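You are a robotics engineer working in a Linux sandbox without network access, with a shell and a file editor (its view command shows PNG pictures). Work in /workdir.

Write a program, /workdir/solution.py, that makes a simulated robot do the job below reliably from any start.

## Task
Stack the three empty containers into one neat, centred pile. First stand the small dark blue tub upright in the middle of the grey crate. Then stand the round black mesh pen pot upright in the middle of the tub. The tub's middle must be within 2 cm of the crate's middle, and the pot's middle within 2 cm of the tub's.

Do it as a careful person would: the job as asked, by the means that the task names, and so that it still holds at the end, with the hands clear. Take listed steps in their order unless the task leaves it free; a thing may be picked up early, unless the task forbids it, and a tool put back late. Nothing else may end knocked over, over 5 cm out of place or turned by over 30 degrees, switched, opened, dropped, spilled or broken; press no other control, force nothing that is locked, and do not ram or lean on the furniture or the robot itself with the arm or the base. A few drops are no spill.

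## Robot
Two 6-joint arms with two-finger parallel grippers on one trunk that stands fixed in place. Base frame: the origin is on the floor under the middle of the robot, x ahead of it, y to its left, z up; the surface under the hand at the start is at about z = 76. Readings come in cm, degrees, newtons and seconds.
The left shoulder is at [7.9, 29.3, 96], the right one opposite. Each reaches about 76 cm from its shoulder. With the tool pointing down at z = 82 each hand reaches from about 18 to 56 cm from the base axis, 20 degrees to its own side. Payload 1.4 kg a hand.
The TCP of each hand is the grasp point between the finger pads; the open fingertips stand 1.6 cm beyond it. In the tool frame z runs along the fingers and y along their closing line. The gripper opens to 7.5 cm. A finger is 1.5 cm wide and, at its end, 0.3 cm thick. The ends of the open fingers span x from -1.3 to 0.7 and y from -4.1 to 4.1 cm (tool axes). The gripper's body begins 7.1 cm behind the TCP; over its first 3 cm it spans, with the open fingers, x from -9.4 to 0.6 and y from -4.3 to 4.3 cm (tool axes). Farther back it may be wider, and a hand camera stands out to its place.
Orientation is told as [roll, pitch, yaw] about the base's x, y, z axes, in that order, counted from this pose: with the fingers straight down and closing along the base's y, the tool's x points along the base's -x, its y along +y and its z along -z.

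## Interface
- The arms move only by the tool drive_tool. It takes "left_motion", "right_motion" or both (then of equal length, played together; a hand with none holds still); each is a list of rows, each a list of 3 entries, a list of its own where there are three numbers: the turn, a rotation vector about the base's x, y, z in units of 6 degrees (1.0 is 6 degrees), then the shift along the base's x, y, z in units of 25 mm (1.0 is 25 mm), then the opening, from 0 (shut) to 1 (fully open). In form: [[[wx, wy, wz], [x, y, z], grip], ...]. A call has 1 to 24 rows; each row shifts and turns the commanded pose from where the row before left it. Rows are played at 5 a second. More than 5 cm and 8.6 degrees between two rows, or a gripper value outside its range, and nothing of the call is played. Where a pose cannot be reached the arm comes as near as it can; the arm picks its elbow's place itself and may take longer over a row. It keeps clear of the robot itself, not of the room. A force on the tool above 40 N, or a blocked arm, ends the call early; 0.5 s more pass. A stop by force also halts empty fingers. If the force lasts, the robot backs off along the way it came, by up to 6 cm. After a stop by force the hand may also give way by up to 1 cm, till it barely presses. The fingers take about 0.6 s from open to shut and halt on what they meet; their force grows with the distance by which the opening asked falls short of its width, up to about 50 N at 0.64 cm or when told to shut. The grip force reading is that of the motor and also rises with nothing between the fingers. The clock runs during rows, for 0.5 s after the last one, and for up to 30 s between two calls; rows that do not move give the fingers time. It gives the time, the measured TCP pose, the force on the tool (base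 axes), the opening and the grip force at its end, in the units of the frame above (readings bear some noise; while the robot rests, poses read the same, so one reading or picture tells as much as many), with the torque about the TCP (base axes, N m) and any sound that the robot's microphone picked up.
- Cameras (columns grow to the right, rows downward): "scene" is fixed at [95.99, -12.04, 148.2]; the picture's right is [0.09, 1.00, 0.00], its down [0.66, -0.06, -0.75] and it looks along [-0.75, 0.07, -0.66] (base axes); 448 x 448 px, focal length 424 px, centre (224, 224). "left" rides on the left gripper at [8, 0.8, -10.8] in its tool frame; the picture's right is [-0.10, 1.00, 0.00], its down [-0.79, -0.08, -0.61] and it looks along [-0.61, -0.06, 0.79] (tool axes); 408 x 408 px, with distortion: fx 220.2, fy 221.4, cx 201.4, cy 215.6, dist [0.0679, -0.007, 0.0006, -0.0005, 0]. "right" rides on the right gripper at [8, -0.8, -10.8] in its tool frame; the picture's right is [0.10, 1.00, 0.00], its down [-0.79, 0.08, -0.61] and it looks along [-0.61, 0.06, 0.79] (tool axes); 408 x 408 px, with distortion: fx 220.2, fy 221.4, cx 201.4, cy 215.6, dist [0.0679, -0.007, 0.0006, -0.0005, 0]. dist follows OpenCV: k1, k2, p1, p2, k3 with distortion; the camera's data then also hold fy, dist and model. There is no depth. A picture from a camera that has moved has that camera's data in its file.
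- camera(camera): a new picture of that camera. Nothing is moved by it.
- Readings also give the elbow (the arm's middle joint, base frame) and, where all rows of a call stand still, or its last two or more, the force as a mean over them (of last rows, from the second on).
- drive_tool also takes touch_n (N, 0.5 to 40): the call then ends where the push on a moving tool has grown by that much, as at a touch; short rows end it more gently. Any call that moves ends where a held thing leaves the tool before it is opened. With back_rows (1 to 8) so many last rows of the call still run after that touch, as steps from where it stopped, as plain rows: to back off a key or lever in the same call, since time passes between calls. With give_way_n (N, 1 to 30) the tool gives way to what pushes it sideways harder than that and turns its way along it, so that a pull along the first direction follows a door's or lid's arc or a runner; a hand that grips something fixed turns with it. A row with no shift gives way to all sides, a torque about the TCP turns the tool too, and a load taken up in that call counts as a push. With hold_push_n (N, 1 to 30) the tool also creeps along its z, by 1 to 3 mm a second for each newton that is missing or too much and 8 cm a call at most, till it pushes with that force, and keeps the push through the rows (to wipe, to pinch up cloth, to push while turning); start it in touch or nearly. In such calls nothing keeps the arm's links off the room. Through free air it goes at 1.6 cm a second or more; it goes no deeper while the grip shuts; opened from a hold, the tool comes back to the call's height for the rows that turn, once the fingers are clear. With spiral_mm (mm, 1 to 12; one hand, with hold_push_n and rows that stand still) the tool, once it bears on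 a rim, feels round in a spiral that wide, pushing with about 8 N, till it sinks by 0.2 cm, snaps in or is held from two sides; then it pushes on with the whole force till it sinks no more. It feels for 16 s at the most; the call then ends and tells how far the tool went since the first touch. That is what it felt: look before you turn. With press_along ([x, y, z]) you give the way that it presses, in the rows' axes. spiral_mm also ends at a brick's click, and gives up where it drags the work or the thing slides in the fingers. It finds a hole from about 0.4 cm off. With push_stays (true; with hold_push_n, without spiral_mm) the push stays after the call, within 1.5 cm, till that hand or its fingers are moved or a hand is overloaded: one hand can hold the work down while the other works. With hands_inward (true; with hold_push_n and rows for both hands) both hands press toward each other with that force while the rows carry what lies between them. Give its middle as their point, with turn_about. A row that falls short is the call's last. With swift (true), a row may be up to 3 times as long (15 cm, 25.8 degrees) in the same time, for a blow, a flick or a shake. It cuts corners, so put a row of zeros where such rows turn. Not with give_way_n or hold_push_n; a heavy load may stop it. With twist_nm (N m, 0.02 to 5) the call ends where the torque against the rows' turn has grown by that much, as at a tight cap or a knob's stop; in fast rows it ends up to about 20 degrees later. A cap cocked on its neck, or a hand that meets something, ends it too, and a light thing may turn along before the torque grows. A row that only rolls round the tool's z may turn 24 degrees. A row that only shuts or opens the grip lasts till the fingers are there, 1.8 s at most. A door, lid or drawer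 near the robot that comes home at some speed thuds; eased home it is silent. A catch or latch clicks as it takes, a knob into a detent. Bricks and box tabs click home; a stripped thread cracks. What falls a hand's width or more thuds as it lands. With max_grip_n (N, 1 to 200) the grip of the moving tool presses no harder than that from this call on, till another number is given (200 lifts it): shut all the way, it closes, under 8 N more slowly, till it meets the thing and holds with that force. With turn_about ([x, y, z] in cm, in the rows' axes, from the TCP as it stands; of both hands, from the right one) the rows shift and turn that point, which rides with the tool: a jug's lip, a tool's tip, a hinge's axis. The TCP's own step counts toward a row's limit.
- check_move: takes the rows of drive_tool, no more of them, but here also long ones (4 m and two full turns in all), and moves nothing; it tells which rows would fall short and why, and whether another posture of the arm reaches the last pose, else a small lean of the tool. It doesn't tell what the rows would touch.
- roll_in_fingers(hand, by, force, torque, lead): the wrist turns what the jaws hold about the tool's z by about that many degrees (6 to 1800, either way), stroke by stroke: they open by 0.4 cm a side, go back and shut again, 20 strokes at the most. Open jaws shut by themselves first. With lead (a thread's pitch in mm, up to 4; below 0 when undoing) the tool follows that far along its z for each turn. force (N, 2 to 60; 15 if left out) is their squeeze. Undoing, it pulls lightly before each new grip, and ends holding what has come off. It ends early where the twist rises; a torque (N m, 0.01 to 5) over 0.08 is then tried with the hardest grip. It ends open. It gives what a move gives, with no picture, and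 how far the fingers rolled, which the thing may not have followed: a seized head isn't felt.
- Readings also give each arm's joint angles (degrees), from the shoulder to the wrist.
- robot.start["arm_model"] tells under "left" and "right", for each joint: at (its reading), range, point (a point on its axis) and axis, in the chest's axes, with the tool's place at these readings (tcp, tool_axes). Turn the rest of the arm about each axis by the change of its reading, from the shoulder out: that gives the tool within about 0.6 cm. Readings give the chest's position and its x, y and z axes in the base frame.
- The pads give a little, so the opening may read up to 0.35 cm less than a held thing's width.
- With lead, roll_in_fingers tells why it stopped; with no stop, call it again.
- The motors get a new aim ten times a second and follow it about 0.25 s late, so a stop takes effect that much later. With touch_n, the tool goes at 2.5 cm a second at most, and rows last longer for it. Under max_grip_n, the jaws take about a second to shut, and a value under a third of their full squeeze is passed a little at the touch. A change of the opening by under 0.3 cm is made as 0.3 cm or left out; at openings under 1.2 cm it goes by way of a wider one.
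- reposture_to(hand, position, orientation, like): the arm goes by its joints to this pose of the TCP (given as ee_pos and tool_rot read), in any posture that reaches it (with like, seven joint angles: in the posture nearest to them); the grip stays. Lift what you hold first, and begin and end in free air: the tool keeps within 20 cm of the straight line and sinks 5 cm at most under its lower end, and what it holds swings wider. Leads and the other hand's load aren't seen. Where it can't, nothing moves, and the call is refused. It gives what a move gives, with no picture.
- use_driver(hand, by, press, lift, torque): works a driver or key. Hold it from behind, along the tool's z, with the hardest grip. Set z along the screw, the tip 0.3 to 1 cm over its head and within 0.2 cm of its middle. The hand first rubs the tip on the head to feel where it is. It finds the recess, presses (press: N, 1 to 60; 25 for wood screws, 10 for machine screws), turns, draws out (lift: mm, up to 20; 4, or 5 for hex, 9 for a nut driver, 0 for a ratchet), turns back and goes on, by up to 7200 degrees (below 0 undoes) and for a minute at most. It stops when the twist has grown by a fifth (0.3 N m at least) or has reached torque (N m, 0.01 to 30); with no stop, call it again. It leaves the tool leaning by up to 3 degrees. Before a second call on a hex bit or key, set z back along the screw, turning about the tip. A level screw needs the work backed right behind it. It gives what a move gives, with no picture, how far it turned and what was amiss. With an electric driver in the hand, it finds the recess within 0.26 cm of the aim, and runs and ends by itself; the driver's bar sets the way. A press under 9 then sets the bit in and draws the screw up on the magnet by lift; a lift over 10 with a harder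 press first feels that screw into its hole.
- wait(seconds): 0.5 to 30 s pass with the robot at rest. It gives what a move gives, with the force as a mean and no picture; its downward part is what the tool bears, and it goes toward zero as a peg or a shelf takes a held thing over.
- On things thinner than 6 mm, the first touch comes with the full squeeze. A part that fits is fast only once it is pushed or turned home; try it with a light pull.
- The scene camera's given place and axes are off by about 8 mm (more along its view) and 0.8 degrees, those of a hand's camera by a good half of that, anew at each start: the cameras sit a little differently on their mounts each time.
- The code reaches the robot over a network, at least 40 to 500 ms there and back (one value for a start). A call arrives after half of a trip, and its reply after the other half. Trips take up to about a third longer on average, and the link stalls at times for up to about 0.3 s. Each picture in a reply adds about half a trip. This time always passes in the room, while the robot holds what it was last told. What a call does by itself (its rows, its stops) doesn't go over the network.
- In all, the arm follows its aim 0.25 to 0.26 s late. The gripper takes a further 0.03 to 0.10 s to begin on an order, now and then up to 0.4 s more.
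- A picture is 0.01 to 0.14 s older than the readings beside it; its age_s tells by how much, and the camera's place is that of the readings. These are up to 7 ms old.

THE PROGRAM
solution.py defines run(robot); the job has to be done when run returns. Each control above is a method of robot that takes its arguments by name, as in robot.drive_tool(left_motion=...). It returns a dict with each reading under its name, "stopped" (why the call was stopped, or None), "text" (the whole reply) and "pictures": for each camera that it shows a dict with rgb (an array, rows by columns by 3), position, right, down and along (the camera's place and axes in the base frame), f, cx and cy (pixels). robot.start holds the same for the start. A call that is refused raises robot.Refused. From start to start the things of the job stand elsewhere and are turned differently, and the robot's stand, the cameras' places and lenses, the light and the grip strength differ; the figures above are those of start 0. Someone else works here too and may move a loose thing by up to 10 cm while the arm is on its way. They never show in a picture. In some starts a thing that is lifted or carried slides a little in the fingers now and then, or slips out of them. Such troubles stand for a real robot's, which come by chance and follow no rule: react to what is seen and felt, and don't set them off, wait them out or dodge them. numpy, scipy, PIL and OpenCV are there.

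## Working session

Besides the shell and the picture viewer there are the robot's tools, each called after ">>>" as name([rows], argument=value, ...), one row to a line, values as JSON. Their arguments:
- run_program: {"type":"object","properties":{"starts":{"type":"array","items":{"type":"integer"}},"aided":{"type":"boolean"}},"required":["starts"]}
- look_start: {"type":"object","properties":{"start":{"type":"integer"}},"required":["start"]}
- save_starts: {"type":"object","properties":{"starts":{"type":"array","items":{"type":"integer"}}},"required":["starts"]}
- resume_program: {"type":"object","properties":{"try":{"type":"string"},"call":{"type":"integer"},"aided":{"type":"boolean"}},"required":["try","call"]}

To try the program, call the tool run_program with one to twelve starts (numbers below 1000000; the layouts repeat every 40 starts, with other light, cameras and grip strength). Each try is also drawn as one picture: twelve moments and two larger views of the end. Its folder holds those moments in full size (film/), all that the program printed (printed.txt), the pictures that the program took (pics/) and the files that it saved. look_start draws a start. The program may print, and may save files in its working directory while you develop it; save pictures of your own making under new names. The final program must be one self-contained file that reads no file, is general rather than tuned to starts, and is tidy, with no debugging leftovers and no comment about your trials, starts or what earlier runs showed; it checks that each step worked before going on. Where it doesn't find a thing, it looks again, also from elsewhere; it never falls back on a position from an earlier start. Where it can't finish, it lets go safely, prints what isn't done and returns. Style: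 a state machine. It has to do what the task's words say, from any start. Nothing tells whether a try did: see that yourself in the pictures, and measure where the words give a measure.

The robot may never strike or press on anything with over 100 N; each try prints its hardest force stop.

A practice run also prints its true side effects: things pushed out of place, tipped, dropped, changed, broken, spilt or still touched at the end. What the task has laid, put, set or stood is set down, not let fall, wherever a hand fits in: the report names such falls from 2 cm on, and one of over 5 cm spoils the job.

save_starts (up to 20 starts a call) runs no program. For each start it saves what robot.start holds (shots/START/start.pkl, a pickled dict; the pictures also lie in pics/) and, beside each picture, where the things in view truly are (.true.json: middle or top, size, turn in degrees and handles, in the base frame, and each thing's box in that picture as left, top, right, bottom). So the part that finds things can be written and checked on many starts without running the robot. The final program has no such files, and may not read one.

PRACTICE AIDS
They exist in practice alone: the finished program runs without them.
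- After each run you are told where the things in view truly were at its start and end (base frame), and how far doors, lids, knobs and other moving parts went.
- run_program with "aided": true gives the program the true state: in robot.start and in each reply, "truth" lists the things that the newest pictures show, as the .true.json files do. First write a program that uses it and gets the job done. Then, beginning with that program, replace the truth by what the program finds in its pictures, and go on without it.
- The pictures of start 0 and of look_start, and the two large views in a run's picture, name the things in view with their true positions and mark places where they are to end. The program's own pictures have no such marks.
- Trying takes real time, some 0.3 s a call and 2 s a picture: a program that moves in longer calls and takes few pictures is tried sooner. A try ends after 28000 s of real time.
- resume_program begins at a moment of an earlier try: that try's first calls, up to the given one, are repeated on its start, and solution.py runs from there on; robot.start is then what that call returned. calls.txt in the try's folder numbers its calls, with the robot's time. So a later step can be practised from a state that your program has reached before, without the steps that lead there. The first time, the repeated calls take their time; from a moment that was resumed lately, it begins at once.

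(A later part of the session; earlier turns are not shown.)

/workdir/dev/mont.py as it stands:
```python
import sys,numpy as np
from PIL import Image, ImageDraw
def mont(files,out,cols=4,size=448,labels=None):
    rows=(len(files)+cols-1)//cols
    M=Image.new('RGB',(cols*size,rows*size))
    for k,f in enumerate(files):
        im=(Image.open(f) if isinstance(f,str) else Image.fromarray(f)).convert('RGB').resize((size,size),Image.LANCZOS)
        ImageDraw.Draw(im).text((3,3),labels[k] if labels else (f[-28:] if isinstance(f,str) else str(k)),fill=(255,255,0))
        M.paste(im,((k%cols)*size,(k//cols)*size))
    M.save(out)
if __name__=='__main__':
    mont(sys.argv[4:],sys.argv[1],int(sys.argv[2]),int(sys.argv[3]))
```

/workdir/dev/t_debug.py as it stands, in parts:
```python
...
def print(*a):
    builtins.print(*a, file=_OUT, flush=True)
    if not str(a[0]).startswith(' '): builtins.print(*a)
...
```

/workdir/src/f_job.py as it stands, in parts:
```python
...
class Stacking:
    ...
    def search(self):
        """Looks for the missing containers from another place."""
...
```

View /workdir/runs/021_start1015/film.png

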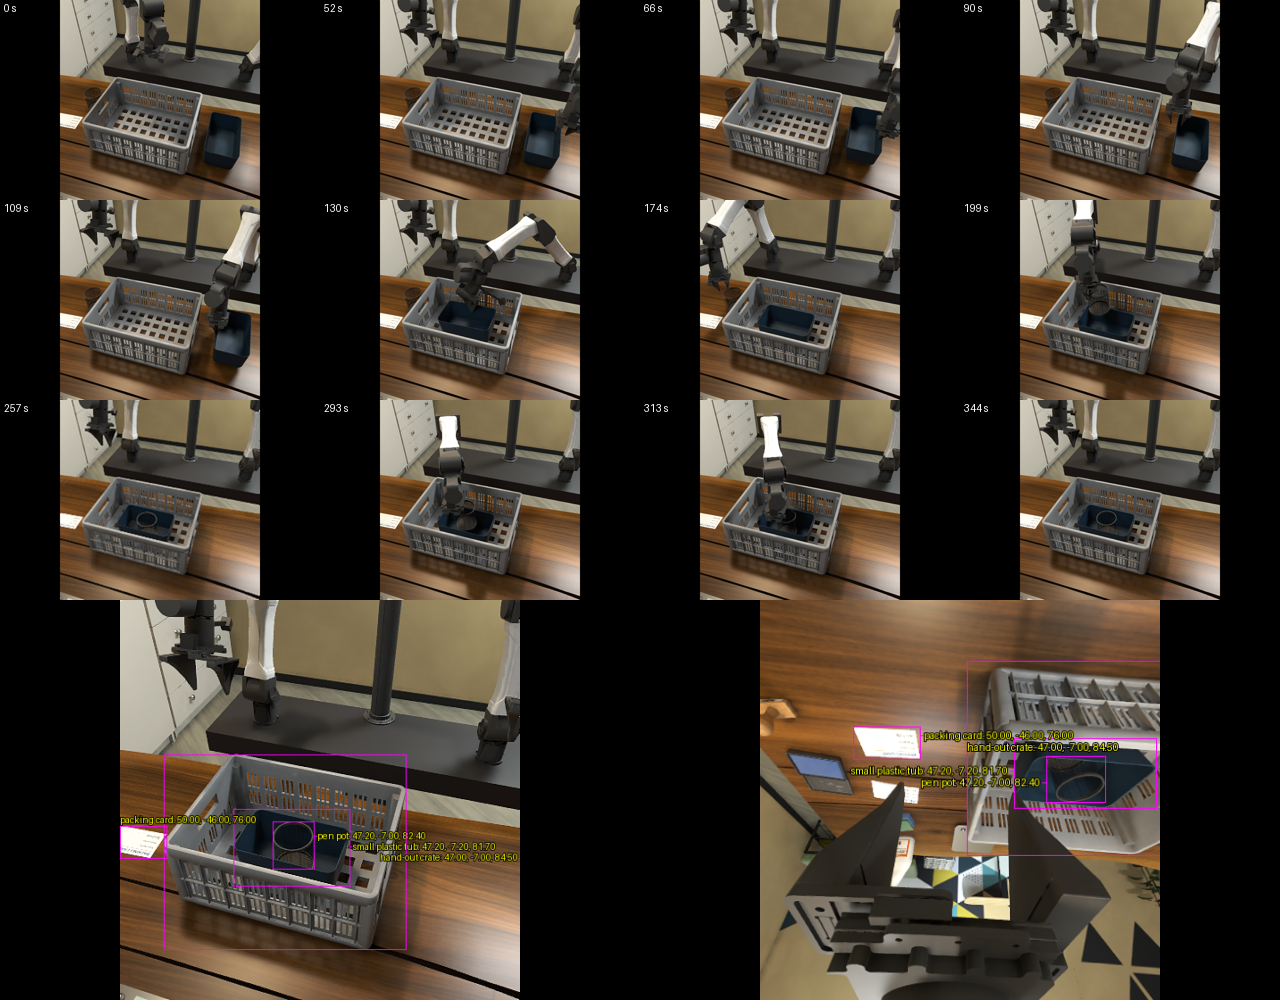

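```bash
cd /workdir && P=runs/021_start1017/pics; python dev/mont.py /tmp/m1017.png 4 380 $P/065_scene.png $P/070_scene.png $P/073_scene.png $P/076_scene.png $P/066_right.png $P/071_right.png $P/074_right.png $P/077_right.png; sed -n '88,135p' runs/021_start1015/calls.txt | tr '\n' ';'; echo; ls runs/021_start1015/pics | grep png | tail -48 | tr '\n' ' '; cat src/e_world.py
```

```text
88 186.8 s camera;89 187.3 s camera;90 195.7 s drive_tool;91 198.5 s drive_tool;92 198.8 s camera;93 199.3 s camera;94 207.5 s drive_tool;95 207.8 s camera;96 208.3 s camera;97 211.6 s drive_tool;98 212.5 s drive_tool;99 212.8 s camera;100 213.3 s camera;101 217.4 s drive_tool;102 218.4 s drive_tool;103 219.4 s drive_tool;104 220.5 s drive_tool;105 222.1 s drive_tool;106 224.5 s drive_tool;107 225.7 s drive_tool;108 228.2 s drive_tool;109 229.9 s drive_tool;110 230.2 s camera;111 230.6 s camera;112 241.0 s drive_tool;113 241.3 s camera;114 241.8 s camera;115 242.2 s camera;116 257.4 s drive_tool;117 261.8 s drive_tool;118 262.1 s camera;119 262.6 s camera;120 266.8 s drive_tool;121 267.8 s drive_tool;122 268.1 s camera;123 268.6 s camera;124 274.1 s drive_tool;125 274.4 s camera;126 274.9 s camera;127 278.1 s drive_tool;128 279.1 s drive_tool;129 280.7 s drive_tool;130 282.4 s drive_tool;131 282.7 s camera;132 283.3 s camera;133 287.8 s drive_tool;134 288.1 s camera;135 288.6 s camera;
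064_scene.png 065_left.png 068_scene.png 069_left.png 073_scene.png 074_left.png 083_scene.png 084_left.png 089_scene.png 090_right.png 093_scene.png 094_right.png 096_scene.png 097_right.png 102_scene.png 103_right.png 107_scene.png 108_right.png 110_scene.png 111_right.png 114_scene.png 115_right.png 126_scene.png 127_right.png 129_scene.png 130_left.png 131_right.png 135_scene.png 136_right.png 139_scene.png 140_right.png 142_scene.png 143_right.png 148_scene.png 149_right.png 151_scene.png 152_right.png 154_scene.png 155_right.png 157_scene.png 158_right.png 161_scene.png 162_right.png 171_scene.png 172_right.png 174_scene.png 175_left.png 176_right.png 

# Ways in which a held thing may have moved in the fingers, in units of their usual sizes.
SLIDES_AND_SWINGS = [(3, 0), (1, -2), (1, 2), (1, -4), (1, 4), (1, -6), (1, 6), (0, 0)]


class World:
    """What is believed about the arms, the cameras and the containers, and the looking that keeps it true."""

    def __init__(self, robot):
        self.robot = robot
        self.arms = {side: Arm(robot, side) for side in SIDES}
        self.places = {}  # the poses in which the containers were last seen standing
        self.missing = set(STACK)  # those that are yet to be found, or found again
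        self.held = None  # the arm, the container and its pose in the tool frame
        self.scene, self.scene_doubt = Picture("scene", robot.start["pictures"]["scene"]).told, 1.0
        self.pictures, self.fit = [], None  # those of the last look

    def calibrate(self, arm):
        """Finds how the hand's camera sits on its mount, from the open fingers in its first picture and a new one."""
        replies = self.robot.start, self.robot.camera(camera=arm.side)
        pictures = [Picture(arm.side, reply["pictures"][arm.side]) for reply in replies]
        mount = np.linalg.inv(arm.reading(self.robot.start)) @ pictures[0].told
        fingers, freedoms = Fingers(FULL_OPENING), {"mount": Freedom([arm.side], mount, (0.3, 0.3, 0.5), 0.5)}
        fit = best_fit(pictures, [fingers], {arm.side: mount, fingers: np.eye(4)}, freedoms, {}, throws("mount", 8))
        arm.mount = fit.poses[arm.side]

    def camera_pose(self, camera):
        return self.scene if camera == "scene" else self.arms[camera].pose @ self.arms[camera].mount

    def picture(self, camera):
        """A new picture, with what the robot hides marked in it."""
        picture, pose = Picture(camera, self.robot.camera(camera=camera)["pictures"][camera]), self.camera_pose(camera)
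        for side, arm in self.arms.items():
            if side == camera:
                hulls = Fingers(arm.opening).hulls + [np.array([(0.6, y, z, 0.2) for y in (-7, 7) for z in (-6.6, -9)])]
                parts = [placed(arm.pose, hull) for hull in hulls]
                picture.covered[int(0.8 * picture.size[1]):] = 1
            else:
                hand, links = placed(arm.pose, hand_balls(arm.opening) + (0, 0, 0, 0.7)), arm.link_balls(arm.pose)
                elbow, wrist = links[7:9] + (0, 0, 0, 2), np.vstack([links[-1], hand[-8]])
                parts = [hand[:-6], hand[-6:], links[:8], elbow, links[8:], wrist]
            for part in parts:
                picture.cover(pose, part)
        return picture

    def floor_under(self, thing, point):
        """The height at which a container would stand at that point."""
        levels = [place[2, 3] + other.floor for other, place in self.places.items()
                  if other.half[0] > thing.half[0] and other.surrounds(place, point)]
        return max(levels, default=TABLE_Z)

    def solve(self, pictures, places, loose=(), start=None, shapes=None, tries=0):
        """Fits cameras and containers to the pictures. The loose containers may be well off the given places."""
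        poses, freedoms = dict(places), {}
        for thing, place in places.items():
            size = 4 if thing in loose else 1
            freedoms[thing] = Freedom([thing], place, (0.25 * size, 0.25 * size, 0), (0, 0, 0.7 * size * (thing is not POT)))
        riders = {picture.camera: [picture.camera] for picture in pictures}
        poses.update({camera: self.camera_pose(camera) for camera in riders})
        if self.held:
            arm, thing, hold = self.held
            poses[thing] = arm.pose @ hold
            freedoms["hold"] = Freedom([thing], arm.pose, (0.6, 0.2, 0.6), (1.5, 6, 1.5))
            riders.setdefault(arm.side, []).append(thing)
        for name, bodies in riders.items():
            if name == "scene":
                shift = self.scene_doubt * np.array([0.6, 0.6, 1.2])
                freedoms[name] = Freedom(bodies, self.scene, shift, 0.6 * self.scene_doubt)
            else:
                arm = self.arms[name]
                doubt = min(0.35 + arm.travel / 25, 1)
                poses[name + " tool"] = arm.pose
                freedoms[name] = Freedom(bodies + [name + " tool"], arm.pose, 0.6 * doubt, 3 if arm.travel == np.inf else 2 * doubt)
        shapes = shapes or [thing for thing in (CRATE, TUB, POT) if thing in poses]
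        changes = [change for side in SIDES if side in freedoms for change in throws(side, tries)]
        if self.held and tries:
            changes += [{"hold": (0, 0, slide, 0, swing, 0)} for slide, swing in SLIDES_AND_SWINGS]
        return best_fit(pictures, shapes, poses, freedoms, start or {}, changes)

    def candidates(self, pictures, cameras, thing):
        """Places where the thing may stand: its last one, others near it and, if it is missing, anywhere."""
        found = [self.places[thing]] if thing in self.places else []
        areas = [(place[:3, 3], 14) for place in found]
        if thing in self.missing:
            areas.append((np.array([48, 0, TABLE_Z]), 65))
            areas += [(self.places[base][:3, 3] + (0, 0, base.floor), base.half[0])
                      for base in STACK[:STACK.index(thing)] if base in self.places]
        for picture, (centre, span) in itertools.product(pictures, areas):
            for place in likely_places(picture, cameras[picture.camera], thing, centre, span):
                supported = abs(self.floor_under(thing, place[:3, 3]) - centre[2]) < 0.1
                if supported and not any(thing.same_place(place, other) for other in found):
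                    flipped = found and place[:3, 0] @ found[0][:3, 0] < 0
                    found.append(place @ turn("z", 180) if flipped else place)
        return found

    def look(self, arms, seek=()):
        """Brings the beliefs up to date from new pictures of the scene camera and these arms' cameras.

        It searches afresh for the things in seek, and tells whether it found them all."""
        pictures = [self.picture(camera) for camera in ["scene"] + [arm.side for arm in arms]]
        places = {thing: place for thing, place in self.places.items() if thing not in {*seek, *self.missing}}
        fit = self.solve(pictures, places, tries=6)
        for thing in sorted(seek, key=STACK.index):
            trials = [self.solve(pictures, {**places, thing: place}, [thing], fit.amounts, [thing])
                      for place in self.candidates(pictures, fit.poses, thing)]
            if thing in self.places:
                trials[0].score += 5
            best = max(trials, key=lambda trial: trial.score, default=None)
            if best and best.shows(thing):
                places[thing] = self.places[thing] = best.poses[thing]
                fit = self.solve(pictures, places, seek, {**best.amounts, thing: np.zeros(6)}, tries=4)
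        self.fit, self.pictures = fit, pictures
        self.places.update({thing: fit.poses[thing] for thing in places})
        self.scene, self.scene_doubt = fit.poses["scene"], 0.15
        for arm in arms:
            arm.believe(fit.poses[arm.side + " tool"])
        if self.held:
            arm, thing, _ = self.held
            self.held = arm, thing, np.linalg.inv(arm.pose) @ fit.poses[thing]
        self.missing = {*seek, *self.missing} - set(places)
        return not self.missing & set(seek)

    def obstacles(self, arm, leave_out=None, other_parked=False):
        """A function that tells how far points are from all that this arm must not touch."""
        other = next(candidate for candidate in self.arms.values() if candidate is not arm)
        pose = parking(other) if other_parked else other.pose
        balls = np.vstack([other.link_balls(pose)[9::3], placed(pose, np.array([(-2, 0, -5, 8), (0, 0, -14, 10)]))])
        walls = [(thing, np.linalg.inv(place)) for thing, place in self.places.items() if thing is not leave_out]
        ground = TABLE_Z + CRATE.height if self.missing and not self.held else TABLE_Z - 1.5

        def distances(points):
            stand = np.maximum(points[..., 0] - 13, points[..., 2] - 93)
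            room = np.minimum(points[..., 2] - ground, stand)
            for thing, back in walls:
                room = np.minimum(room, thing.distance(moved(back, points)))
            for ball in balls:
                room = np.minimum(room, np.linalg.norm(points - ball[:3], axis=-1) - ball[3])
            return room

        return distances

    def bare_table(self, thing, place):
        """Whether the last pictures show bare wood wherever they show the table under the thing at that place."""
        points = moved(place, np.vstack([thing.ring(0, inset)[0] for inset in (-1, 1)]))
        for picture in self.pictures:
            camera = self.fit.poses[picture.camera]
            pixels = picture.pixels(camera, points)
            shown = picture.shows(pixels)
            for other, other_place in self.places.items():
                back = np.linalg.inv(other_place)
                shown &= ~other.hides(moved(back, camera[None, :3, 3])[0], moved(back, points))
            if shown.sum() >= 15:
                brightness, paleness, _ = picture.sample(pixels[None, shown], np.ones(1))[0].T
                if np.mean(paleness < -0.15 * brightness) > 0.8:
                    return True
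        return False
```

View /tmp/m1017.png

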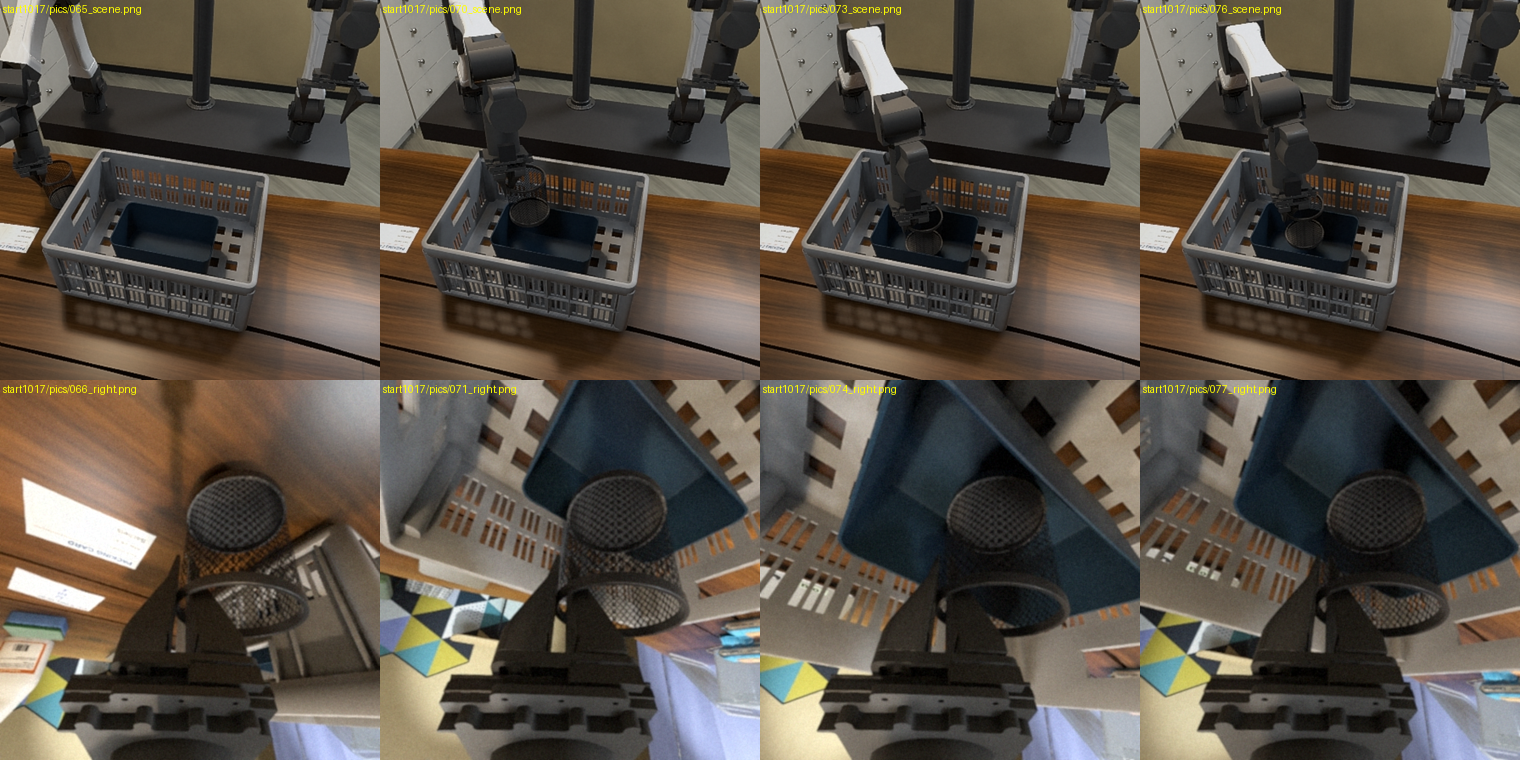

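```bash
cd /workdir && P=runs/021_start1015/pics; python dev/mont.py /tmp/m1015.png 5 310 $P/107_scene.png $P/110_scene.png $P/114_scene.png $P/126_scene.png $P/129_scene.png $P/108_right.png $P/111_right.png $P/115_right.png $P/127_right.png $P/131_right.png; cat src/d_see.py; cat dev/t_debug.py; ls dev
```

```text
# ------------------------------------------------------------------ seeing

BLURS = 0.7 * 2.0 ** np.arange(4)


class Picture:
    """A camera's picture as three maps (brightness, lack of orange, blueness), each at several blurs."""

    def __init__(self, camera, data):
        self.camera, self.size = camera, np.array(data["rgb"].shape[1::-1])
        axes = Rotation.from_matrix(np.transpose([data["right"], data["down"], data["along"]])).as_matrix()
        self.told = frame(data["position"], axes)
        self.focal = np.array([data["f"], data.get("fy", data["f"])])
        self.centre, self.lens = np.array([data["cx"], data["cy"]]) - 0.5, data.get("dist", np.zeros(5))
        colour = np.vstack([cv2.GaussianBlur(data["rgb"].astype(np.float32), (0, 0), blur) for blur in BLURS]) + 10
        hue = colour[..., 2] - 1.08 * colour[..., 0]
        self.maps = np.dstack([colour.mean(-1), np.minimum(hue, 0), np.maximum(hue, 0)])
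        self.covered = np.zeros(data["rgb"].shape[:2], np.uint8)

    def pixels(self, pose, points):
        """Where base points show with the camera at this pose; far outside if they lie behind it."""
        local = (points - pose[:3, 3]) @ pose[:3, :3]
        x, y = (local[..., i] / np.maximum(local[..., 2], 1e-3) for i in (0, 1))
        k1, k2, p1, p2, k3 = self.lens
        r2 = np.minimum(x * x + y * y, 3)
        gain = 1 + r2 * (k1 + r2 * (k2 + r2 * k3)) + 2 * (p1 * np.clip(y, -2, 2) + p2 * np.clip(x, -2, 2))
        return np.stack([x * gain + p2 * r2, y * gain + p1 * r2], -1) * self.focal + self.centre

    def shows(self, pixels):
        inside = ((pixels > 2) & (pixels < self.size - 3)).all(-1)
        column, row = np.moveaxis(np.clip(pixels, 0, self.size - 1).astype(int), -1, 0)
        return inside & (self.covered[row, column] == 0)

    def sample(self, pixels, spacing):
        """The maps at a grid of pixels, blurred to suit the spacing between them."""
        level = np.clip(np.round(np.log2(np.maximum(spacing, 0.1) / 1.1)), 0, len(BLURS) - 1)
        where = np.clip(pixels, 0, self.size - 1) + level[..., None] * (0, self.size[1])
        return cv2.remap(self.maps, where.astype(np.float32), None, cv2.INTER_LINEAR)

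    def cover(self, pose, balls):
        """Marks what a convex part of the robot, given as balls, may hide."""
        balls = balls[(balls[:, :3] - pose[:3, 3]) @ pose[:3, 2] > balls[:, 3] + 1]
        if len(balls):
            circle = turn("z", np.arange(0, 360, 45))[:, :3, 0] @ pose[:3, :3].T
            points = self.pixels(pose, balls[:, None, :3] + balls[:, None, 3:] * circle).reshape(-1, 2)
            cv2.fillConvexPoly(self.covered, cv2.convexHull(np.clip(points, -3000, 3000).astype(np.int32)), 1)


class Freedom:
    """A way in which some bodies may be off together: shifts and turns about a pivot, and their usual sizes."""

    def __init__(self, bodies, pivot, shift, rotation):
        self.bodies, self.pivot = bodies, pivot
        self.spread = np.r_[np.broadcast_to(shift, 3), np.radians(np.broadcast_to(rotation, 3))]

    def motion(self, amounts):
        step = amounts * self.spread
        return self.pivot @ frame(step[:3], cv2.Rodrigues(step[3:])[0]) @ np.linalg.inv(self.pivot)

    def slopes(self, points, gradients):
        """How a quantity with these gradients at these points changes with the six amounts."""
        axes, levers = self.pivot[:3, :3], points - self.pivot[:3, 3]
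        return np.hstack([gradients @ axes, np.cross(levers, gradients) @ axes]) * self.spread


def visible_edges(picture, poses, shape):
    """The shape's edges, in its own frame, that the picture should show."""
    eye = poses[picture.camera][:3, 3]
    rows = shape.edges(moved(np.linalg.inv(poses[shape]), eye[None])[0])
    points = moved(poses[shape], rows[:, :3])
    shown = picture.shows(picture.pixels(poses[picture.camera], points))
    for other in (CRATE, TUB):
        if other in poses and other is not shape:
            back = np.linalg.inv(poses[other])
            shown[shown] = ~other.hides(moved(back, eye[None])[0], moved(back, points[shown]))
    return rows[shown]


def match_edges(picture, poses, shape, rows, freedoms, doubt):
    """Seeks each edge point across its edge. Gives slopes and misses in units of the search's width, and supports."""
    camera, axes = poses[picture.camera], poses[shape][:3, :3]
    points, outward, tangents = moved(poses[shape], rows[:, :3]), rows[:, 3:6] @ axes.T, rows[:, 6:9] @ axes.T
    at = picture.pixels(camera, points)
    flow = (picture.pixels(camera, points + 0.01 * np.eye(3)[:, None]) - at) / 0.01
    along = np.einsum("knp,nk->np", flow, tangents)
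    length = np.linalg.norm(along, axis=1) + 1e-6
    across = along[:, ::-1] * (1, -1) / length[:, None]
    across *= np.sign(np.einsum("knp,nk,np->n", flow, outward, across))[:, None]
    gradients = np.einsum("knp,np->nk", flow, across)
    slopes = np.hstack([((shape in f.bodies) - (picture.camera in f.bodies)) * f.slopes(points, gradients) for f in freedoms])
    width = np.sqrt(1 + 0.06**2 * (gradients**2).sum(1) + doubt**2 * (slopes**2).sum(1))
    spacing = np.maximum(width / 3, 0.8)
    offsets = np.arange(-10, 11) * spacing[:, None]
    line = at[:, None] + offsets[..., None] * across[:, None]
    reach = along * (np.clip(0.35 * length, 1.5, 6) / length)[:, None]
    profile = sum(picture.sample(line + k * reach[:, None], spacing[:, None]) for k in (-1, -0.5, 0, 0.5, 1)) / 5
    step, look = profile[:, :-2] - profile[:, 2:], rows[:, None, 9:]
    response = np.maximum((step * look[..., [0, 2, 3]]).sum(-1) + abs(step[..., 0]) * look[..., 1], 0)
    before, peak, after = response[:, :-2], response[:, 1:-1], response[:, 2:]
    between = 0.5 * (after - before) / np.maximum(2 * peak - before - after, 1e-6)
    miss = (offsets[:, 2:-2] + np.clip(between, -0.5, 0.5) * spacing[:, None]) / width[:, None]
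    strength = peak**2 / (peak**2 + (0.12 * profile[:, 2:-2, 0]) ** 2)
    odds = ((peak >= before) & (peak > after)) * strength * np.exp(-0.5 * miss**2)
    total = odds.sum(1) + 1e-9
    weight = np.sqrt(total / (total + 0.15))
    return slopes * (weight / width)[:, None], weight * (odds * miss).sum(1) / total, odds.max(1)


class Fit:
    """Poses of cameras and shapes that bring the shapes' edges onto those in the pictures.

    The search across the edges narrows round by round, from a share (doubt) of what the freedoms allow."""

    def __init__(self, pictures, shapes, poses, freedoms, start, doubt):
        amounts = np.ravel([start.get(name, np.zeros(6)) for name in freedoms])
        doubts = [doubt * 0.62**i for i in range(9) if doubt * 0.62**i > 0.03] + [0, 0]
        for index, doubt in enumerate(doubts):
            self.poses, self.amounts = dict(poses), dict(zip(freedoms, amounts.reshape(-1, 6)))
            for name, freedom in freedoms.items():
                motion = freedom.motion(self.amounts[name])
                self.poses.update({body: motion @ self.poses[body] for body in freedom.bodies})
            if index % 3 == 0:
                self.rows = {(picture, shape): visible_edges(picture, self.poses, shape) for picture in pictures for shape in shapes}
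            stiffness, pull, self.support = np.eye(len(amounts)), -amounts, {}
            for (picture, shape), rows in self.rows.items():
                if len(rows):
                    slopes, misses, support = match_edges(picture, self.poses, shape, rows, freedoms.values(), doubt)
                    stiffness += 0.25 * slopes.T @ slopes
                    pull += 0.25 * slopes.T @ misses
                    self.support[picture, shape] = support
            amounts = amounts + np.linalg.solve(stiffness, pull)
        self.score = sum((support - 0.3).sum() for support in self.support.values()) - 0.5 * amounts @ amounts

    def shows(self, shape):
        """Whether some picture has enough of the shape in view and confirms enough of its edges."""
        return any(other is shape and len(support) >= 25 and support.mean() > shape.least_support
                   for (_, other), support in self.support.items())


def throws(name, count):
    """Scattered amounts for a freedom, to start fits from."""
    return [{name: amounts} for amounts in np.random.default_rng(0).normal(size=(count, 6))]


def best_fit(pictures, shapes, poses, freedoms, start, changes):
    """The best of several fits: from the given start, then from the best so far with each of the changes in turn."""
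    def fit(amounts, doubt):
        return Fit(pictures, shapes, poses, freedoms, amounts, doubt)

    best = max(fit(start, 0.9), fit(start, 0.2), key=lambda found: found.score)
    for change in changes:
        best = max(best, fit({**best.amounts, **change}, 0.6), key=lambda found: found.score)
    return fit(best.amounts, 0.1)


def likely_places(picture, camera, thing, centre, span):
    """Places within span of the centre, and level with it, where the standing thing suits the picture best."""
    z, cell = centre[2], 0.25 if thing is POT else 0.5
    radius = int(np.hypot(*thing.half) / cell) + 2
    ticks = np.arange(-int(span / cell) - radius, int(span / cell) + radius + 1) * cell
    grid = np.dstack(np.meshgrid(centre[0] + ticks, centre[1] + ticks))
    scores = np.zeros((len(thing.yaws),) + grid.shape[:2], np.float32)
    for ring in thing.rings:
        pixels = picture.pixels(camera, np.dstack([grid, np.full(grid.shape[:2], z + ring[0, 2])]))
        spacing = np.linalg.norm(np.gradient(pixels, axis=0), axis=-1)
        maps = picture.sample(pixels, 0.7 * spacing)
        slope = np.array(np.gradient(maps @ ring[0, [9, 11, 12]])) / maps[..., 0] * picture.shows(pixels)
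        slope = (slope / np.sqrt((slope**2).sum(0) + 0.08**2)).astype(np.float32)
        for score, yaw in zip(scores, thing.yaws):
            flat = turn("z", yaw)[:2, :2].T
            column, row = np.round(ring[:, :2] @ flat / cell).astype(int).T + radius
            for part, normals in zip(slope[::-1], (ring[:, 3:5] @ flat).T):
                kernel = np.zeros((2 * radius + 1,) * 2, np.float32)
                np.add.at(kernel, (row, column), -normals)
                score += cv2.filter2D(part, -1, kernel, borderType=cv2.BORDER_CONSTANT)
    apart = np.linalg.norm(grid - centre[:2], axis=-1)
    top, places = np.where(apart <= span, scores.max(0), -np.inf), []
    for _ in range(5 if thing is CRATE else 3):
        peak = np.unravel_index(top.argmax(), top.shape)
        if top[peak] > 0:
            places.append(standing(*grid[peak], z, thing.yaws[scores[:, peak[0], peak[1]].argmax()]))
            top[np.linalg.norm(grid - grid[peak], axis=-1) < 2] = -np.inf
    return places


# ---- development harness: logs what the program above does
import pickle, time, builtins, traceback
_OUT = None
def print(*a):
    builtins.print(*a, file=_OUT, flush=True)
    if not str(a[0]).startswith(' '): builtins.print(*a)
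_NM = {'hand-out crate': CRATE, 'small plastic tub': TUB, 'pen pot': POT}
def tilt_of(pose): return np.degrees(np.arccos(np.clip(pose[..., 2, 2], -1, 1)))
def _r(v): return np.round(v, 1).tolist()
class _Rec:
    def __init__(s, r): s.r = r; s.start = r.start; s.log = [('start', {}, r.start)]; s.Refused = r.Refused; s.truth = {}; s.tag = ''; s.t = 0
    def __getattr__(s, n):
        def f(**k):
            o = getattr(s.r, n)(**k); s.log.append((n, dict(k, tag=s.tag), o)); s.t = o.get('t', s.t)
            if n == 'camera': s.truth.update({_NM[t['name']]: t for t in o.get('truth', []) if 'centre' in t and t['name'] in _NM})
            if n == 'drive_tool':
                sd = 'left' if 'left_motion' in k else 'right'
                print(f"    #{len(s.log)-1} {sd[0]} n{len(k[sd+'_motion'])} {_r(o[sd+'_ee_pos'])} {_r(o[sd+'_tool_rot'])} F{_r(o[sd+'_contact_force'])} w{o[sd+'_width']} t{o['t']}", o['stopped'] or '', *[f'{q}: {o[q]}' for q in o if 'reach' in q or 'sound' in q])
            return o
        return f
def _draw(rgb, pic, fit):
    im = cv2.resize((255*(rgb/255.)**.6).astype('u1'), None, fx=1.5, fy=1.5, interpolation=cv2.INTER_CUBIC)
    for (p, sh), rows in fit.rows.items():
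        if p is pic and len(rows):
            for a, b in zip(pic.pixels(fit.poses[pic.camera], moved(fit.poses[sh], rows[:, :3])), fit.support[pic, sh]):
                cv2.circle(im, tuple(np.clip((a+.5)*6-2, -9999, 9999).astype(int).tolist()), 5, (0, 255, 0) if b > .5 else (255, 255, 0) if b > .25 else (255, 0, 0), -1, cv2.LINE_AA, 2)
    return im[..., ::-1]
_run = run
def run(robot):
    global _OUT, plan_path
    _OUT = open('dbg.txt', 'w'); R = _Rec(robot); n = [0]; T0 = time.process_time()
    look = World.look
    def look2(w, arms, seek=()):
        arms = list(arms); cams = ['scene'] + [a.side for a in arms]
        R.truth = {}; t0 = time.process_time(); ok = look(w, arms, seek); missed = w.missing; f = w.fit; n[0] += 1
        e = {t: f.poses[t][:3, 3] + f.poses[t][:3, 2] * t.height / 2 for t in STACK if t in f.poses}
        s = ' '.join(f"{t.name[0]}{_r(v)}" + (f"e{_r(v-R.truth[t]['centre'])}" if t in R.truth else '') + (f"tilt{tilt_of(f.poses[t]):.0f}/{R.truth.get(t,{}).get('tilt')}" if w.held and w.held[1] is t else '') for t, v in e.items())
        a = w.arms.get(cams[-1], w.arms['left'])
        print(f"  look{n[0]} {[t.name[0] for t in seek]} miss{[t.name[0] for t in missed]} {s} h{_r(a.shift)}{_r(Rotation.from_matrix(a.twist).as_rotvec(degrees=True))}",
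              ' '.join(f'{p.camera[0]}{sh.name[0]}{v.mean():.2f}/{len(v)}' for (p, sh), v in f.support.items()), f'{time.process_time()-t0:.1f}s',
              f'hold{_r(np.concatenate(gap_between(np.eye(4), w.held[2] @ J[0].transfer.grip)))}' if w.held else '')
        for p, (_, _, o) in zip(w.pictures, R.log[-len(cams):]): cv2.imwrite(f'look{n[0]:02d}_{R.tag}_{p.camera}.jpg', _draw(o['pictures'][p.camera]['rgb'], p, f))
        return ok
    World.look = look2
    pp = plan_path
    def pp2(*a):
        t0 = time.process_time(); p = pp(*a); q = np.vstack([[a[0].pose], p]); m = clearances(q, a[2], a[3]).min(-1); sp = a[0].spare_reach(q); print(f'   path n{len(p)} margin {m[1:].min():.2f} start {m[0]:.1f} mid {m[len(m)//4:-len(m)//4].min():.1f} spare {sp[0]:.1f} {sp[1:].min():.1f} top {q[:,2,3].max():.0f} to {_r(tool_coords(a[1]))} {time.process_time()-t0:.1f}s'); return p
    plan_path = pp2
    J = [None]; saved = {}
    for name in [k for k, v in vars(Stacking).items() if k in 'survey search decide approach grasp lift carry align set_down inspect finish recover give_up'.split()]:
        def wrap(fn, name=name):
            def g(self):
                J[0] = self; R.tag = name; print(f' == {name} t{R.t} cpu{time.process_time()-T0:.0f}'); nxt = fn(self)
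                if name == 'decide' and nxt == self.approach:
                    t = self.transfer; print(f"   plan {t.arm.side} {t.thing.name}->{t.base and t.base.name} merit {t.merit:.2f} margin {t.margin:.2f} grip{_r(t.grip[:3,3])} {_r(tool_coords(self.world.places[t.thing] @ t.grip))} {_r(tool_coords(self.resting_pose() @ t.grip))}")
                return nxt
            g.__name__ = name; return g
        saved[name] = getattr(Stacking, name); setattr(Stacking, name, wrap(saved[name]))
    try: _run(R)
    except Exception: print(traceback.format_exc()); raise
    finally:
        pickle.dump(R.log, open('log.pkl', 'wb')); World.look = look; plan_path = pp
        for k, v in saved.items(): setattr(Stacking, k, v)
col.py
data.py
e1.py
e10.py
e11.py
e2.py
e3.py
e4.py
e5.py
e6.py
e7.py
e8.py
e9.py
ed.py
elb.py
kin.py
lib.py
mont.py
rect.py
st.py
summ.py
t_aided.py
t_debug.py
t_drop.py
v0.py
```

View /tmp/m1015.png

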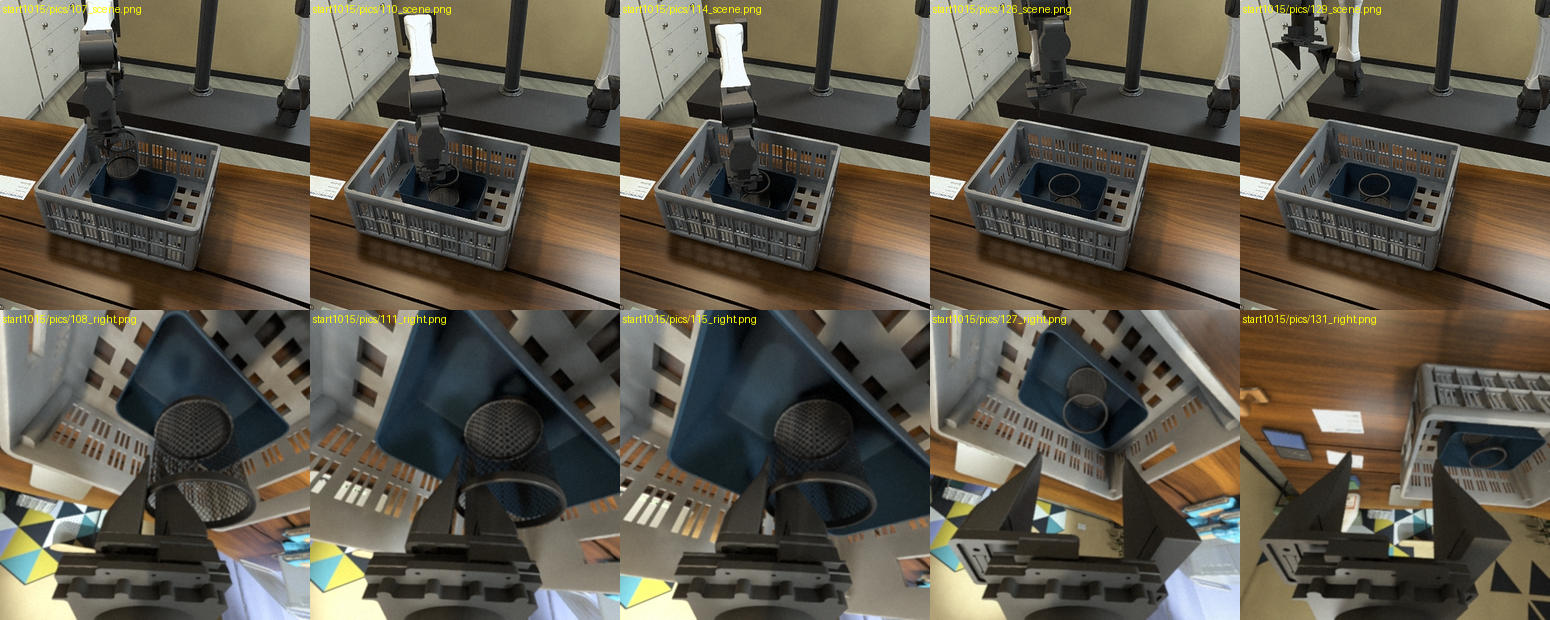

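```bash
cd /workdir && cat > dev/sup.py <<'EOF'
import re,sys,glob,numpy as np,collections
S=collections.defaultdict(list)
for f in sorted(sum((glob.glob(f'runs/{b}_start*/dbg.txt') for b in sys.argv[1:]),[])):
    st=''
    for l in open(f):
        m=re.match(r' == (\w+)',l)
        if m: st=m[1]
        if l.startswith('  look'):
            held=re.search(r' ([ctp])\[[^\]]*\](?:e\[[^\]]*\])?tilt',l)
            held=held[1] if held else ''
            sup=collections.defaultdict(float)
            for cam,t,v,n in re.findall(r' ([slr])([ctp])(\d\.\d\d)/(\d+)',l):
                if int(n)>=25: sup[t]=max(sup[t],float(v))
            for t,v in sup.items():
                S[(t,'held' if t==held else 'free',st)].append((v,f.split('/')[1]))
for k in sorted(S):
    v=sorted(S[k]); a=np.array([x[0] for x in v])
    print(k,len(a),np.round(np.percentile(a,[0,5,25,50]),2),[x[1][4:] for x in v[:2]])
EOF
python dev/sup.py 013 014 015 016; P=runs/021_start1015/pics; python dev/mont.py /tmp/m1015b.png 5 300 $P/148_scene.png $P/151_scene.png $P/154_scene.png $P/157_scene.png $P/161_scene.png $P/149_right.png $P/152_right.png $P/155_right.png $P/158_right.png $P/162_right.png
```

```text
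('c', 'free', 'align') 135 [0.62 0.73 0.79 0.82] ['start123', 'start123']
('c', 'free', 'approach') 269 [0.56 0.7  0.76 0.78] ['start123', 'start123']
('c', 'free', 'carry') 210 [0.6  0.71 0.77 0.81] ['start123', 'start130']
('c', 'free', 'finish') 47 [0.7  0.71 0.74 0.76] ['start124', 'start131']
('c', 'free', 'grasp') 116 [0.58 0.7  0.75 0.78] ['start123', 'start123']
('c', 'free', 'inspect') 114 [0.61 0.71 0.74 0.76] ['start123', 'start130']
('c', 'free', 'lift') 116 [0.58 0.7  0.75 0.78] ['start123', 'start123']
('c', 'free', 'recover') 1 [0.8 0.8 0.8 0.8] ['start150']
('c', 'free', 'survey') 48 [0.72 0.73 0.77 0.78] ['start141', 'start146']
('p', 'free', 'align') 78 [0.56 0.7  0.75 0.78] ['start147', 'start147']
('p', 'free', 'approach') 269 [0.57 0.69 0.74 0.78] ['start147', 'start147']
('p', 'free', 'carry') 116 [0.56 0.7  0.75 0.78] ['start147', 'start147']
('p', 'free', 'finish') 47 [0.48 0.58 0.65 0.7 ] ['start114', 'start147']
('p', 'free', 'grasp') 116 [0.56 0.69 0.74 0.78] ['start147', 'start30']
('p', 'free', 'inspect') 114 [0.51 0.6  0.7  0.76] ['start114', 'start123']
('p', 'free', 'lift') 69 [0.57 0.7  0.75 0.78] ['start147', 'start155']
('p', 'free', 'recover') 1 [0.85 0.85 0.85 0.85] ['start150']
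('p', 'free', 'survey') 48 [0.67 0.7  0.74 0.77] ['start147', 'start138']
('p', 'held', 'align') 57 [0.47 0.52 0.56 0.59] ['start148', 'start123']
('p', 'held', 'carry') 94 [0.49 0.55 0.6  0.66] ['start151', 'start131']
('p', 'held', 'lift') 47 [0.65 0.69 0.76 0.8 ] ['start117', 'start147']
('t', 'free', 'align') 57 [0.6  0.69 0.72 0.75] ['start130', 'start129']
('t', 'free', 'approach') 269 [0.61 0.67 0.77 0.84] ['start132', 'start141']
('t', 'free', 'carry') 94 [0.51 0.57 0.65 0.7 ] ['start125', 'start130']
('t', 'free', 'finish') 47 [0.67 0.69 0.75 0.78] ['start149', 'start157']
('t', 'free', 'grasp') 116 [0.62 0.67 0.74 0.81] ['start141', 'start155']
('t', 'free', 'inspect') 114 [0.56 0.61 0.69 0.74] ['start132', 'start132']
('t', 'free', 'lift') 47 [0.62 0.66 0.72 0.8 ] ['start123', 'start155']
('t', 'free', 'recover') 1 [0.83 0.83 0.83 0.83] ['start150']
('t', 'free', 'survey') 48 [0.74 0.75 0.79 0.82] ['start144', 'start150']
('t', 'held', 'align') 78 [0.58 0.7  0.76 0.81] ['start127', 'start124']
('t', 'held', 'carry') 116 [0.61 0.68 0.74 0.79] ['start155', 'start130']
('t', 'held', 'lift') 69 [0.69 0.74 0.8  0.85] ['start115', 'start116']
```

View /tmp/m1015b.png

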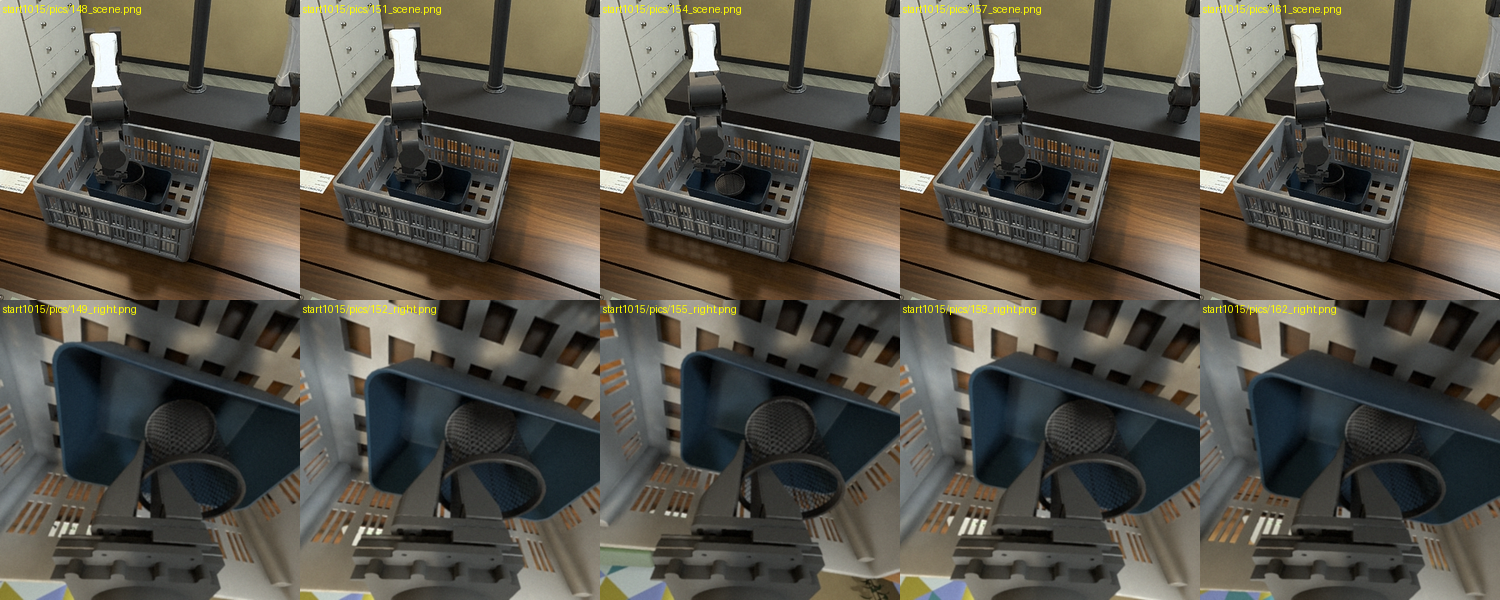

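```bash
cd /workdir && cp solution.py solution_v4_24of24.py && rm -rf src_v4 && cp -r src src_v4 && cat src/*.py dev/t_debug.py > solution.py && wc -l solution.py
```

```text
1290 solution.py
```

>>> run_program(starts=[1008,1015,1017,1019], aided=true)

```text
start 1008: the program ran to its end; ended at 258 s after 112 calls; force stops 0; side effects: none; picture: runs/022_start1008/film.png
truly, at the start (base frame, cm): small plastic tub middle [49.0, 24.0, 80.5], turned 0.0 degrees; pen pot middle [43.0, -37.0, 80.9], turned -90.0 degrees; small plastic tub top [49.0, 24.0, 76.3], turned 0.0 degrees; hand-out crate middle [52.0, -7.0, 84.5], turned -90.0 degrees; wet wipe pack middle [38.4, 73.8, 78.5], turned -40.0 degrees; travel wipe sachet middle [40.3, 78.8, 81.5], turned -78.0 degrees; wet wipe pack middle [55.2, 75.9, 83.6], turned -7.0 degrees; wet wipe pack middle [46.4, 80.9, 78.5], turned -37.0 degrees
truly, at the end (base frame, cm): small plastic tub middle [52.1, -7.1, 81.7], turned -91.0 degrees; pen pot middle [52.6, -6.8, 82.4], turned -70.0 degrees; hand-out crate middle [52.0, -7.0, 84.5], turned -90.0 degrees; packing card middle [55.0, -46.0, 76.0], turned -86.0 degrees
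truly, parts that move: kitchen scale tare button slides from 0 (shut) to 2 (open) mm: -0 at the start, -0 to -0 on the way, -0 at the end
Done: the tub is 0.1 cm off the crate's middle, the pot 0.2 cm off the tub's.

start 1015: the program ran to its end; ended at 255 s after 119 calls; force stops 0; side effects: none; picture: runs/022_start1015/film.png
truly, at the start (base frame, cm): small plastic tub middle [44.0, 24.0, 80.5], turned 0.0 degrees; crate top [47.0, -7.0, 77.2], turned -90.0 degrees; pen pot middle [38.0, -37.0, 80.9], turned -90.0 degrees; small plastic tub top [44.0, 24.0, 76.3], turned 0.0 degrees; wet wipe pack middle [33.4, 73.8, 78.5], turned -40.0 degrees; travel wipe sachet middle [35.3, 78.8, 81.5], turned -78.0 degrees; hand-out crate middle [47.0, -7.0, 84.5], turned -90.0 degrees; wet wipe pack middle [50.2, 75.9, 83.6], turned -7.0 degrees; wet wipe pack middle [41.4, 80.9, 78.5], turned -37.0 degrees; wet wipe pack middle [60.8, 71.2, 78.5], turned -4.0 degrees; wet wipe pack middle [59.2, 81.5, 87.6], turned -88.0 degrees; wet wipe pack middle [49.7, 89.8, 83.4], turned -165.0 degrees
truly, at the end (base frame, cm): small plastic tub middle [47.3, -7.3, 81.7], turned -91.0 degrees; pen pot middle [47.9, -6.7, 82.4], turned -96.0 degrees; hand-out crate middle [47.0, -7.0, 84.5], turned -90.0 degrees; packing card middle [50.0, -46.0, 76.0], turned -86.0 degrees
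truly, parts that move: kitchen scale tare button slides from 0 (shut) to 2 (open) mm: -0 at the start, -0 to -0 on the way, -0 at the end
Done: the tub is 0.5 cm off the crate's middle, the pot 0.5 cm off the tub's.

start 1017: the program ran to its end; ended at 205 s after 89 calls; force stops 0; side effects: none; picture: runs/022_start1017/film.png
truly, at the start (base frame, cm): small plastic tub middle [44.0, 34.0, 80.5], turned 0.0 degrees; crate top [47.0, 3.0, 77.2], turned -90.0 degrees; pen pot middle [38.0, -27.0, 80.9], turned -90.0 degrees; small plastic tub top [44.0, 34.0, 76.3], turned 0.0 degrees; hand-out crate middle [47.0, 3.0, 84.5], turned -90.0 degrees
truly, at the end (base frame, cm): small plastic tub middle [46.8, 3.0, 81.7], turned -90.0 degrees; pen pot middle [47.2, 3.6, 82.4], turned -76.0 degrees; packing card middle [50.0, -36.0, 76.0], turned -86.0 degrees; rubber stamp middle [44.0, -55.0, 79.9], turned -80.0 degrees; hand-out crate middle [47.0, 3.0, 84.5], turned -90.0 degrees
truly, parts that move: kitchen scale tare button slides from 0 (shut) to 2 (open) mm: -0 at the start, -0 to -0 on the way, -0 at the end
Done: the tub is 0.2 cm off the crate's middle, the pot 0.3 cm off the tub's.

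start 1019: the program ran to its end; ended at 215 s after 113 calls; force stops 0; side effects: none; picture: runs/022_start1019/film.png
truly, at the start (base frame, cm): small plastic tub middle [44.0, 19.0, 80.5], turned 0.0 degrees; crate top [47.0, -12.0, 77.2], turned -90.0 degrees; pen pot middle [38.0, -42.0, 80.9], turned -90.0 degrees; small plastic tub top [44.0, 19.0, 76.3], turned 0.0 degrees; wet wipe pack middle [33.4, 68.8, 78.5], turned -40.0 degrees; hand-out crate middle [47.0, -12.0, 84.5], turned -90.0 degrees; travel wipe sachet middle [35.3, 73.8, 81.5], turned -78.0 degrees; wet wipe pack middle [50.2, 70.9, 83.6], turned -7.0 degrees; wet wipe pack middle [41.4, 75.9, 78.5], turned -37.0 degrees; wet wipe pack middle [60.8, 66.2, 78.5], turned -4.0 degrees; wet wipe pack middle [59.2, 76.5, 87.6], turned -88.0 degrees
truly, at the end (base frame, cm): small plastic tub middle [46.9, -12.2, 81.7], turned -91.0 degrees; pen pot middle [47.2, -12.0, 82.4], turned -88.0 degrees; hand-out crate middle [47.0, -12.0, 84.5], turned -90.0 degrees; packing card middle [50.0, -51.0, 76.0], turned -86.0 degrees
truly, parts that move: kitchen scale tare button slides from 0 (shut) to 2 (open) mm: -0 at the start, -0 to -0 on the way, -0 at the end
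Done: the tub is 0.2 cm off the crate's middle, the pot 0.5 cm off the tub's.
```

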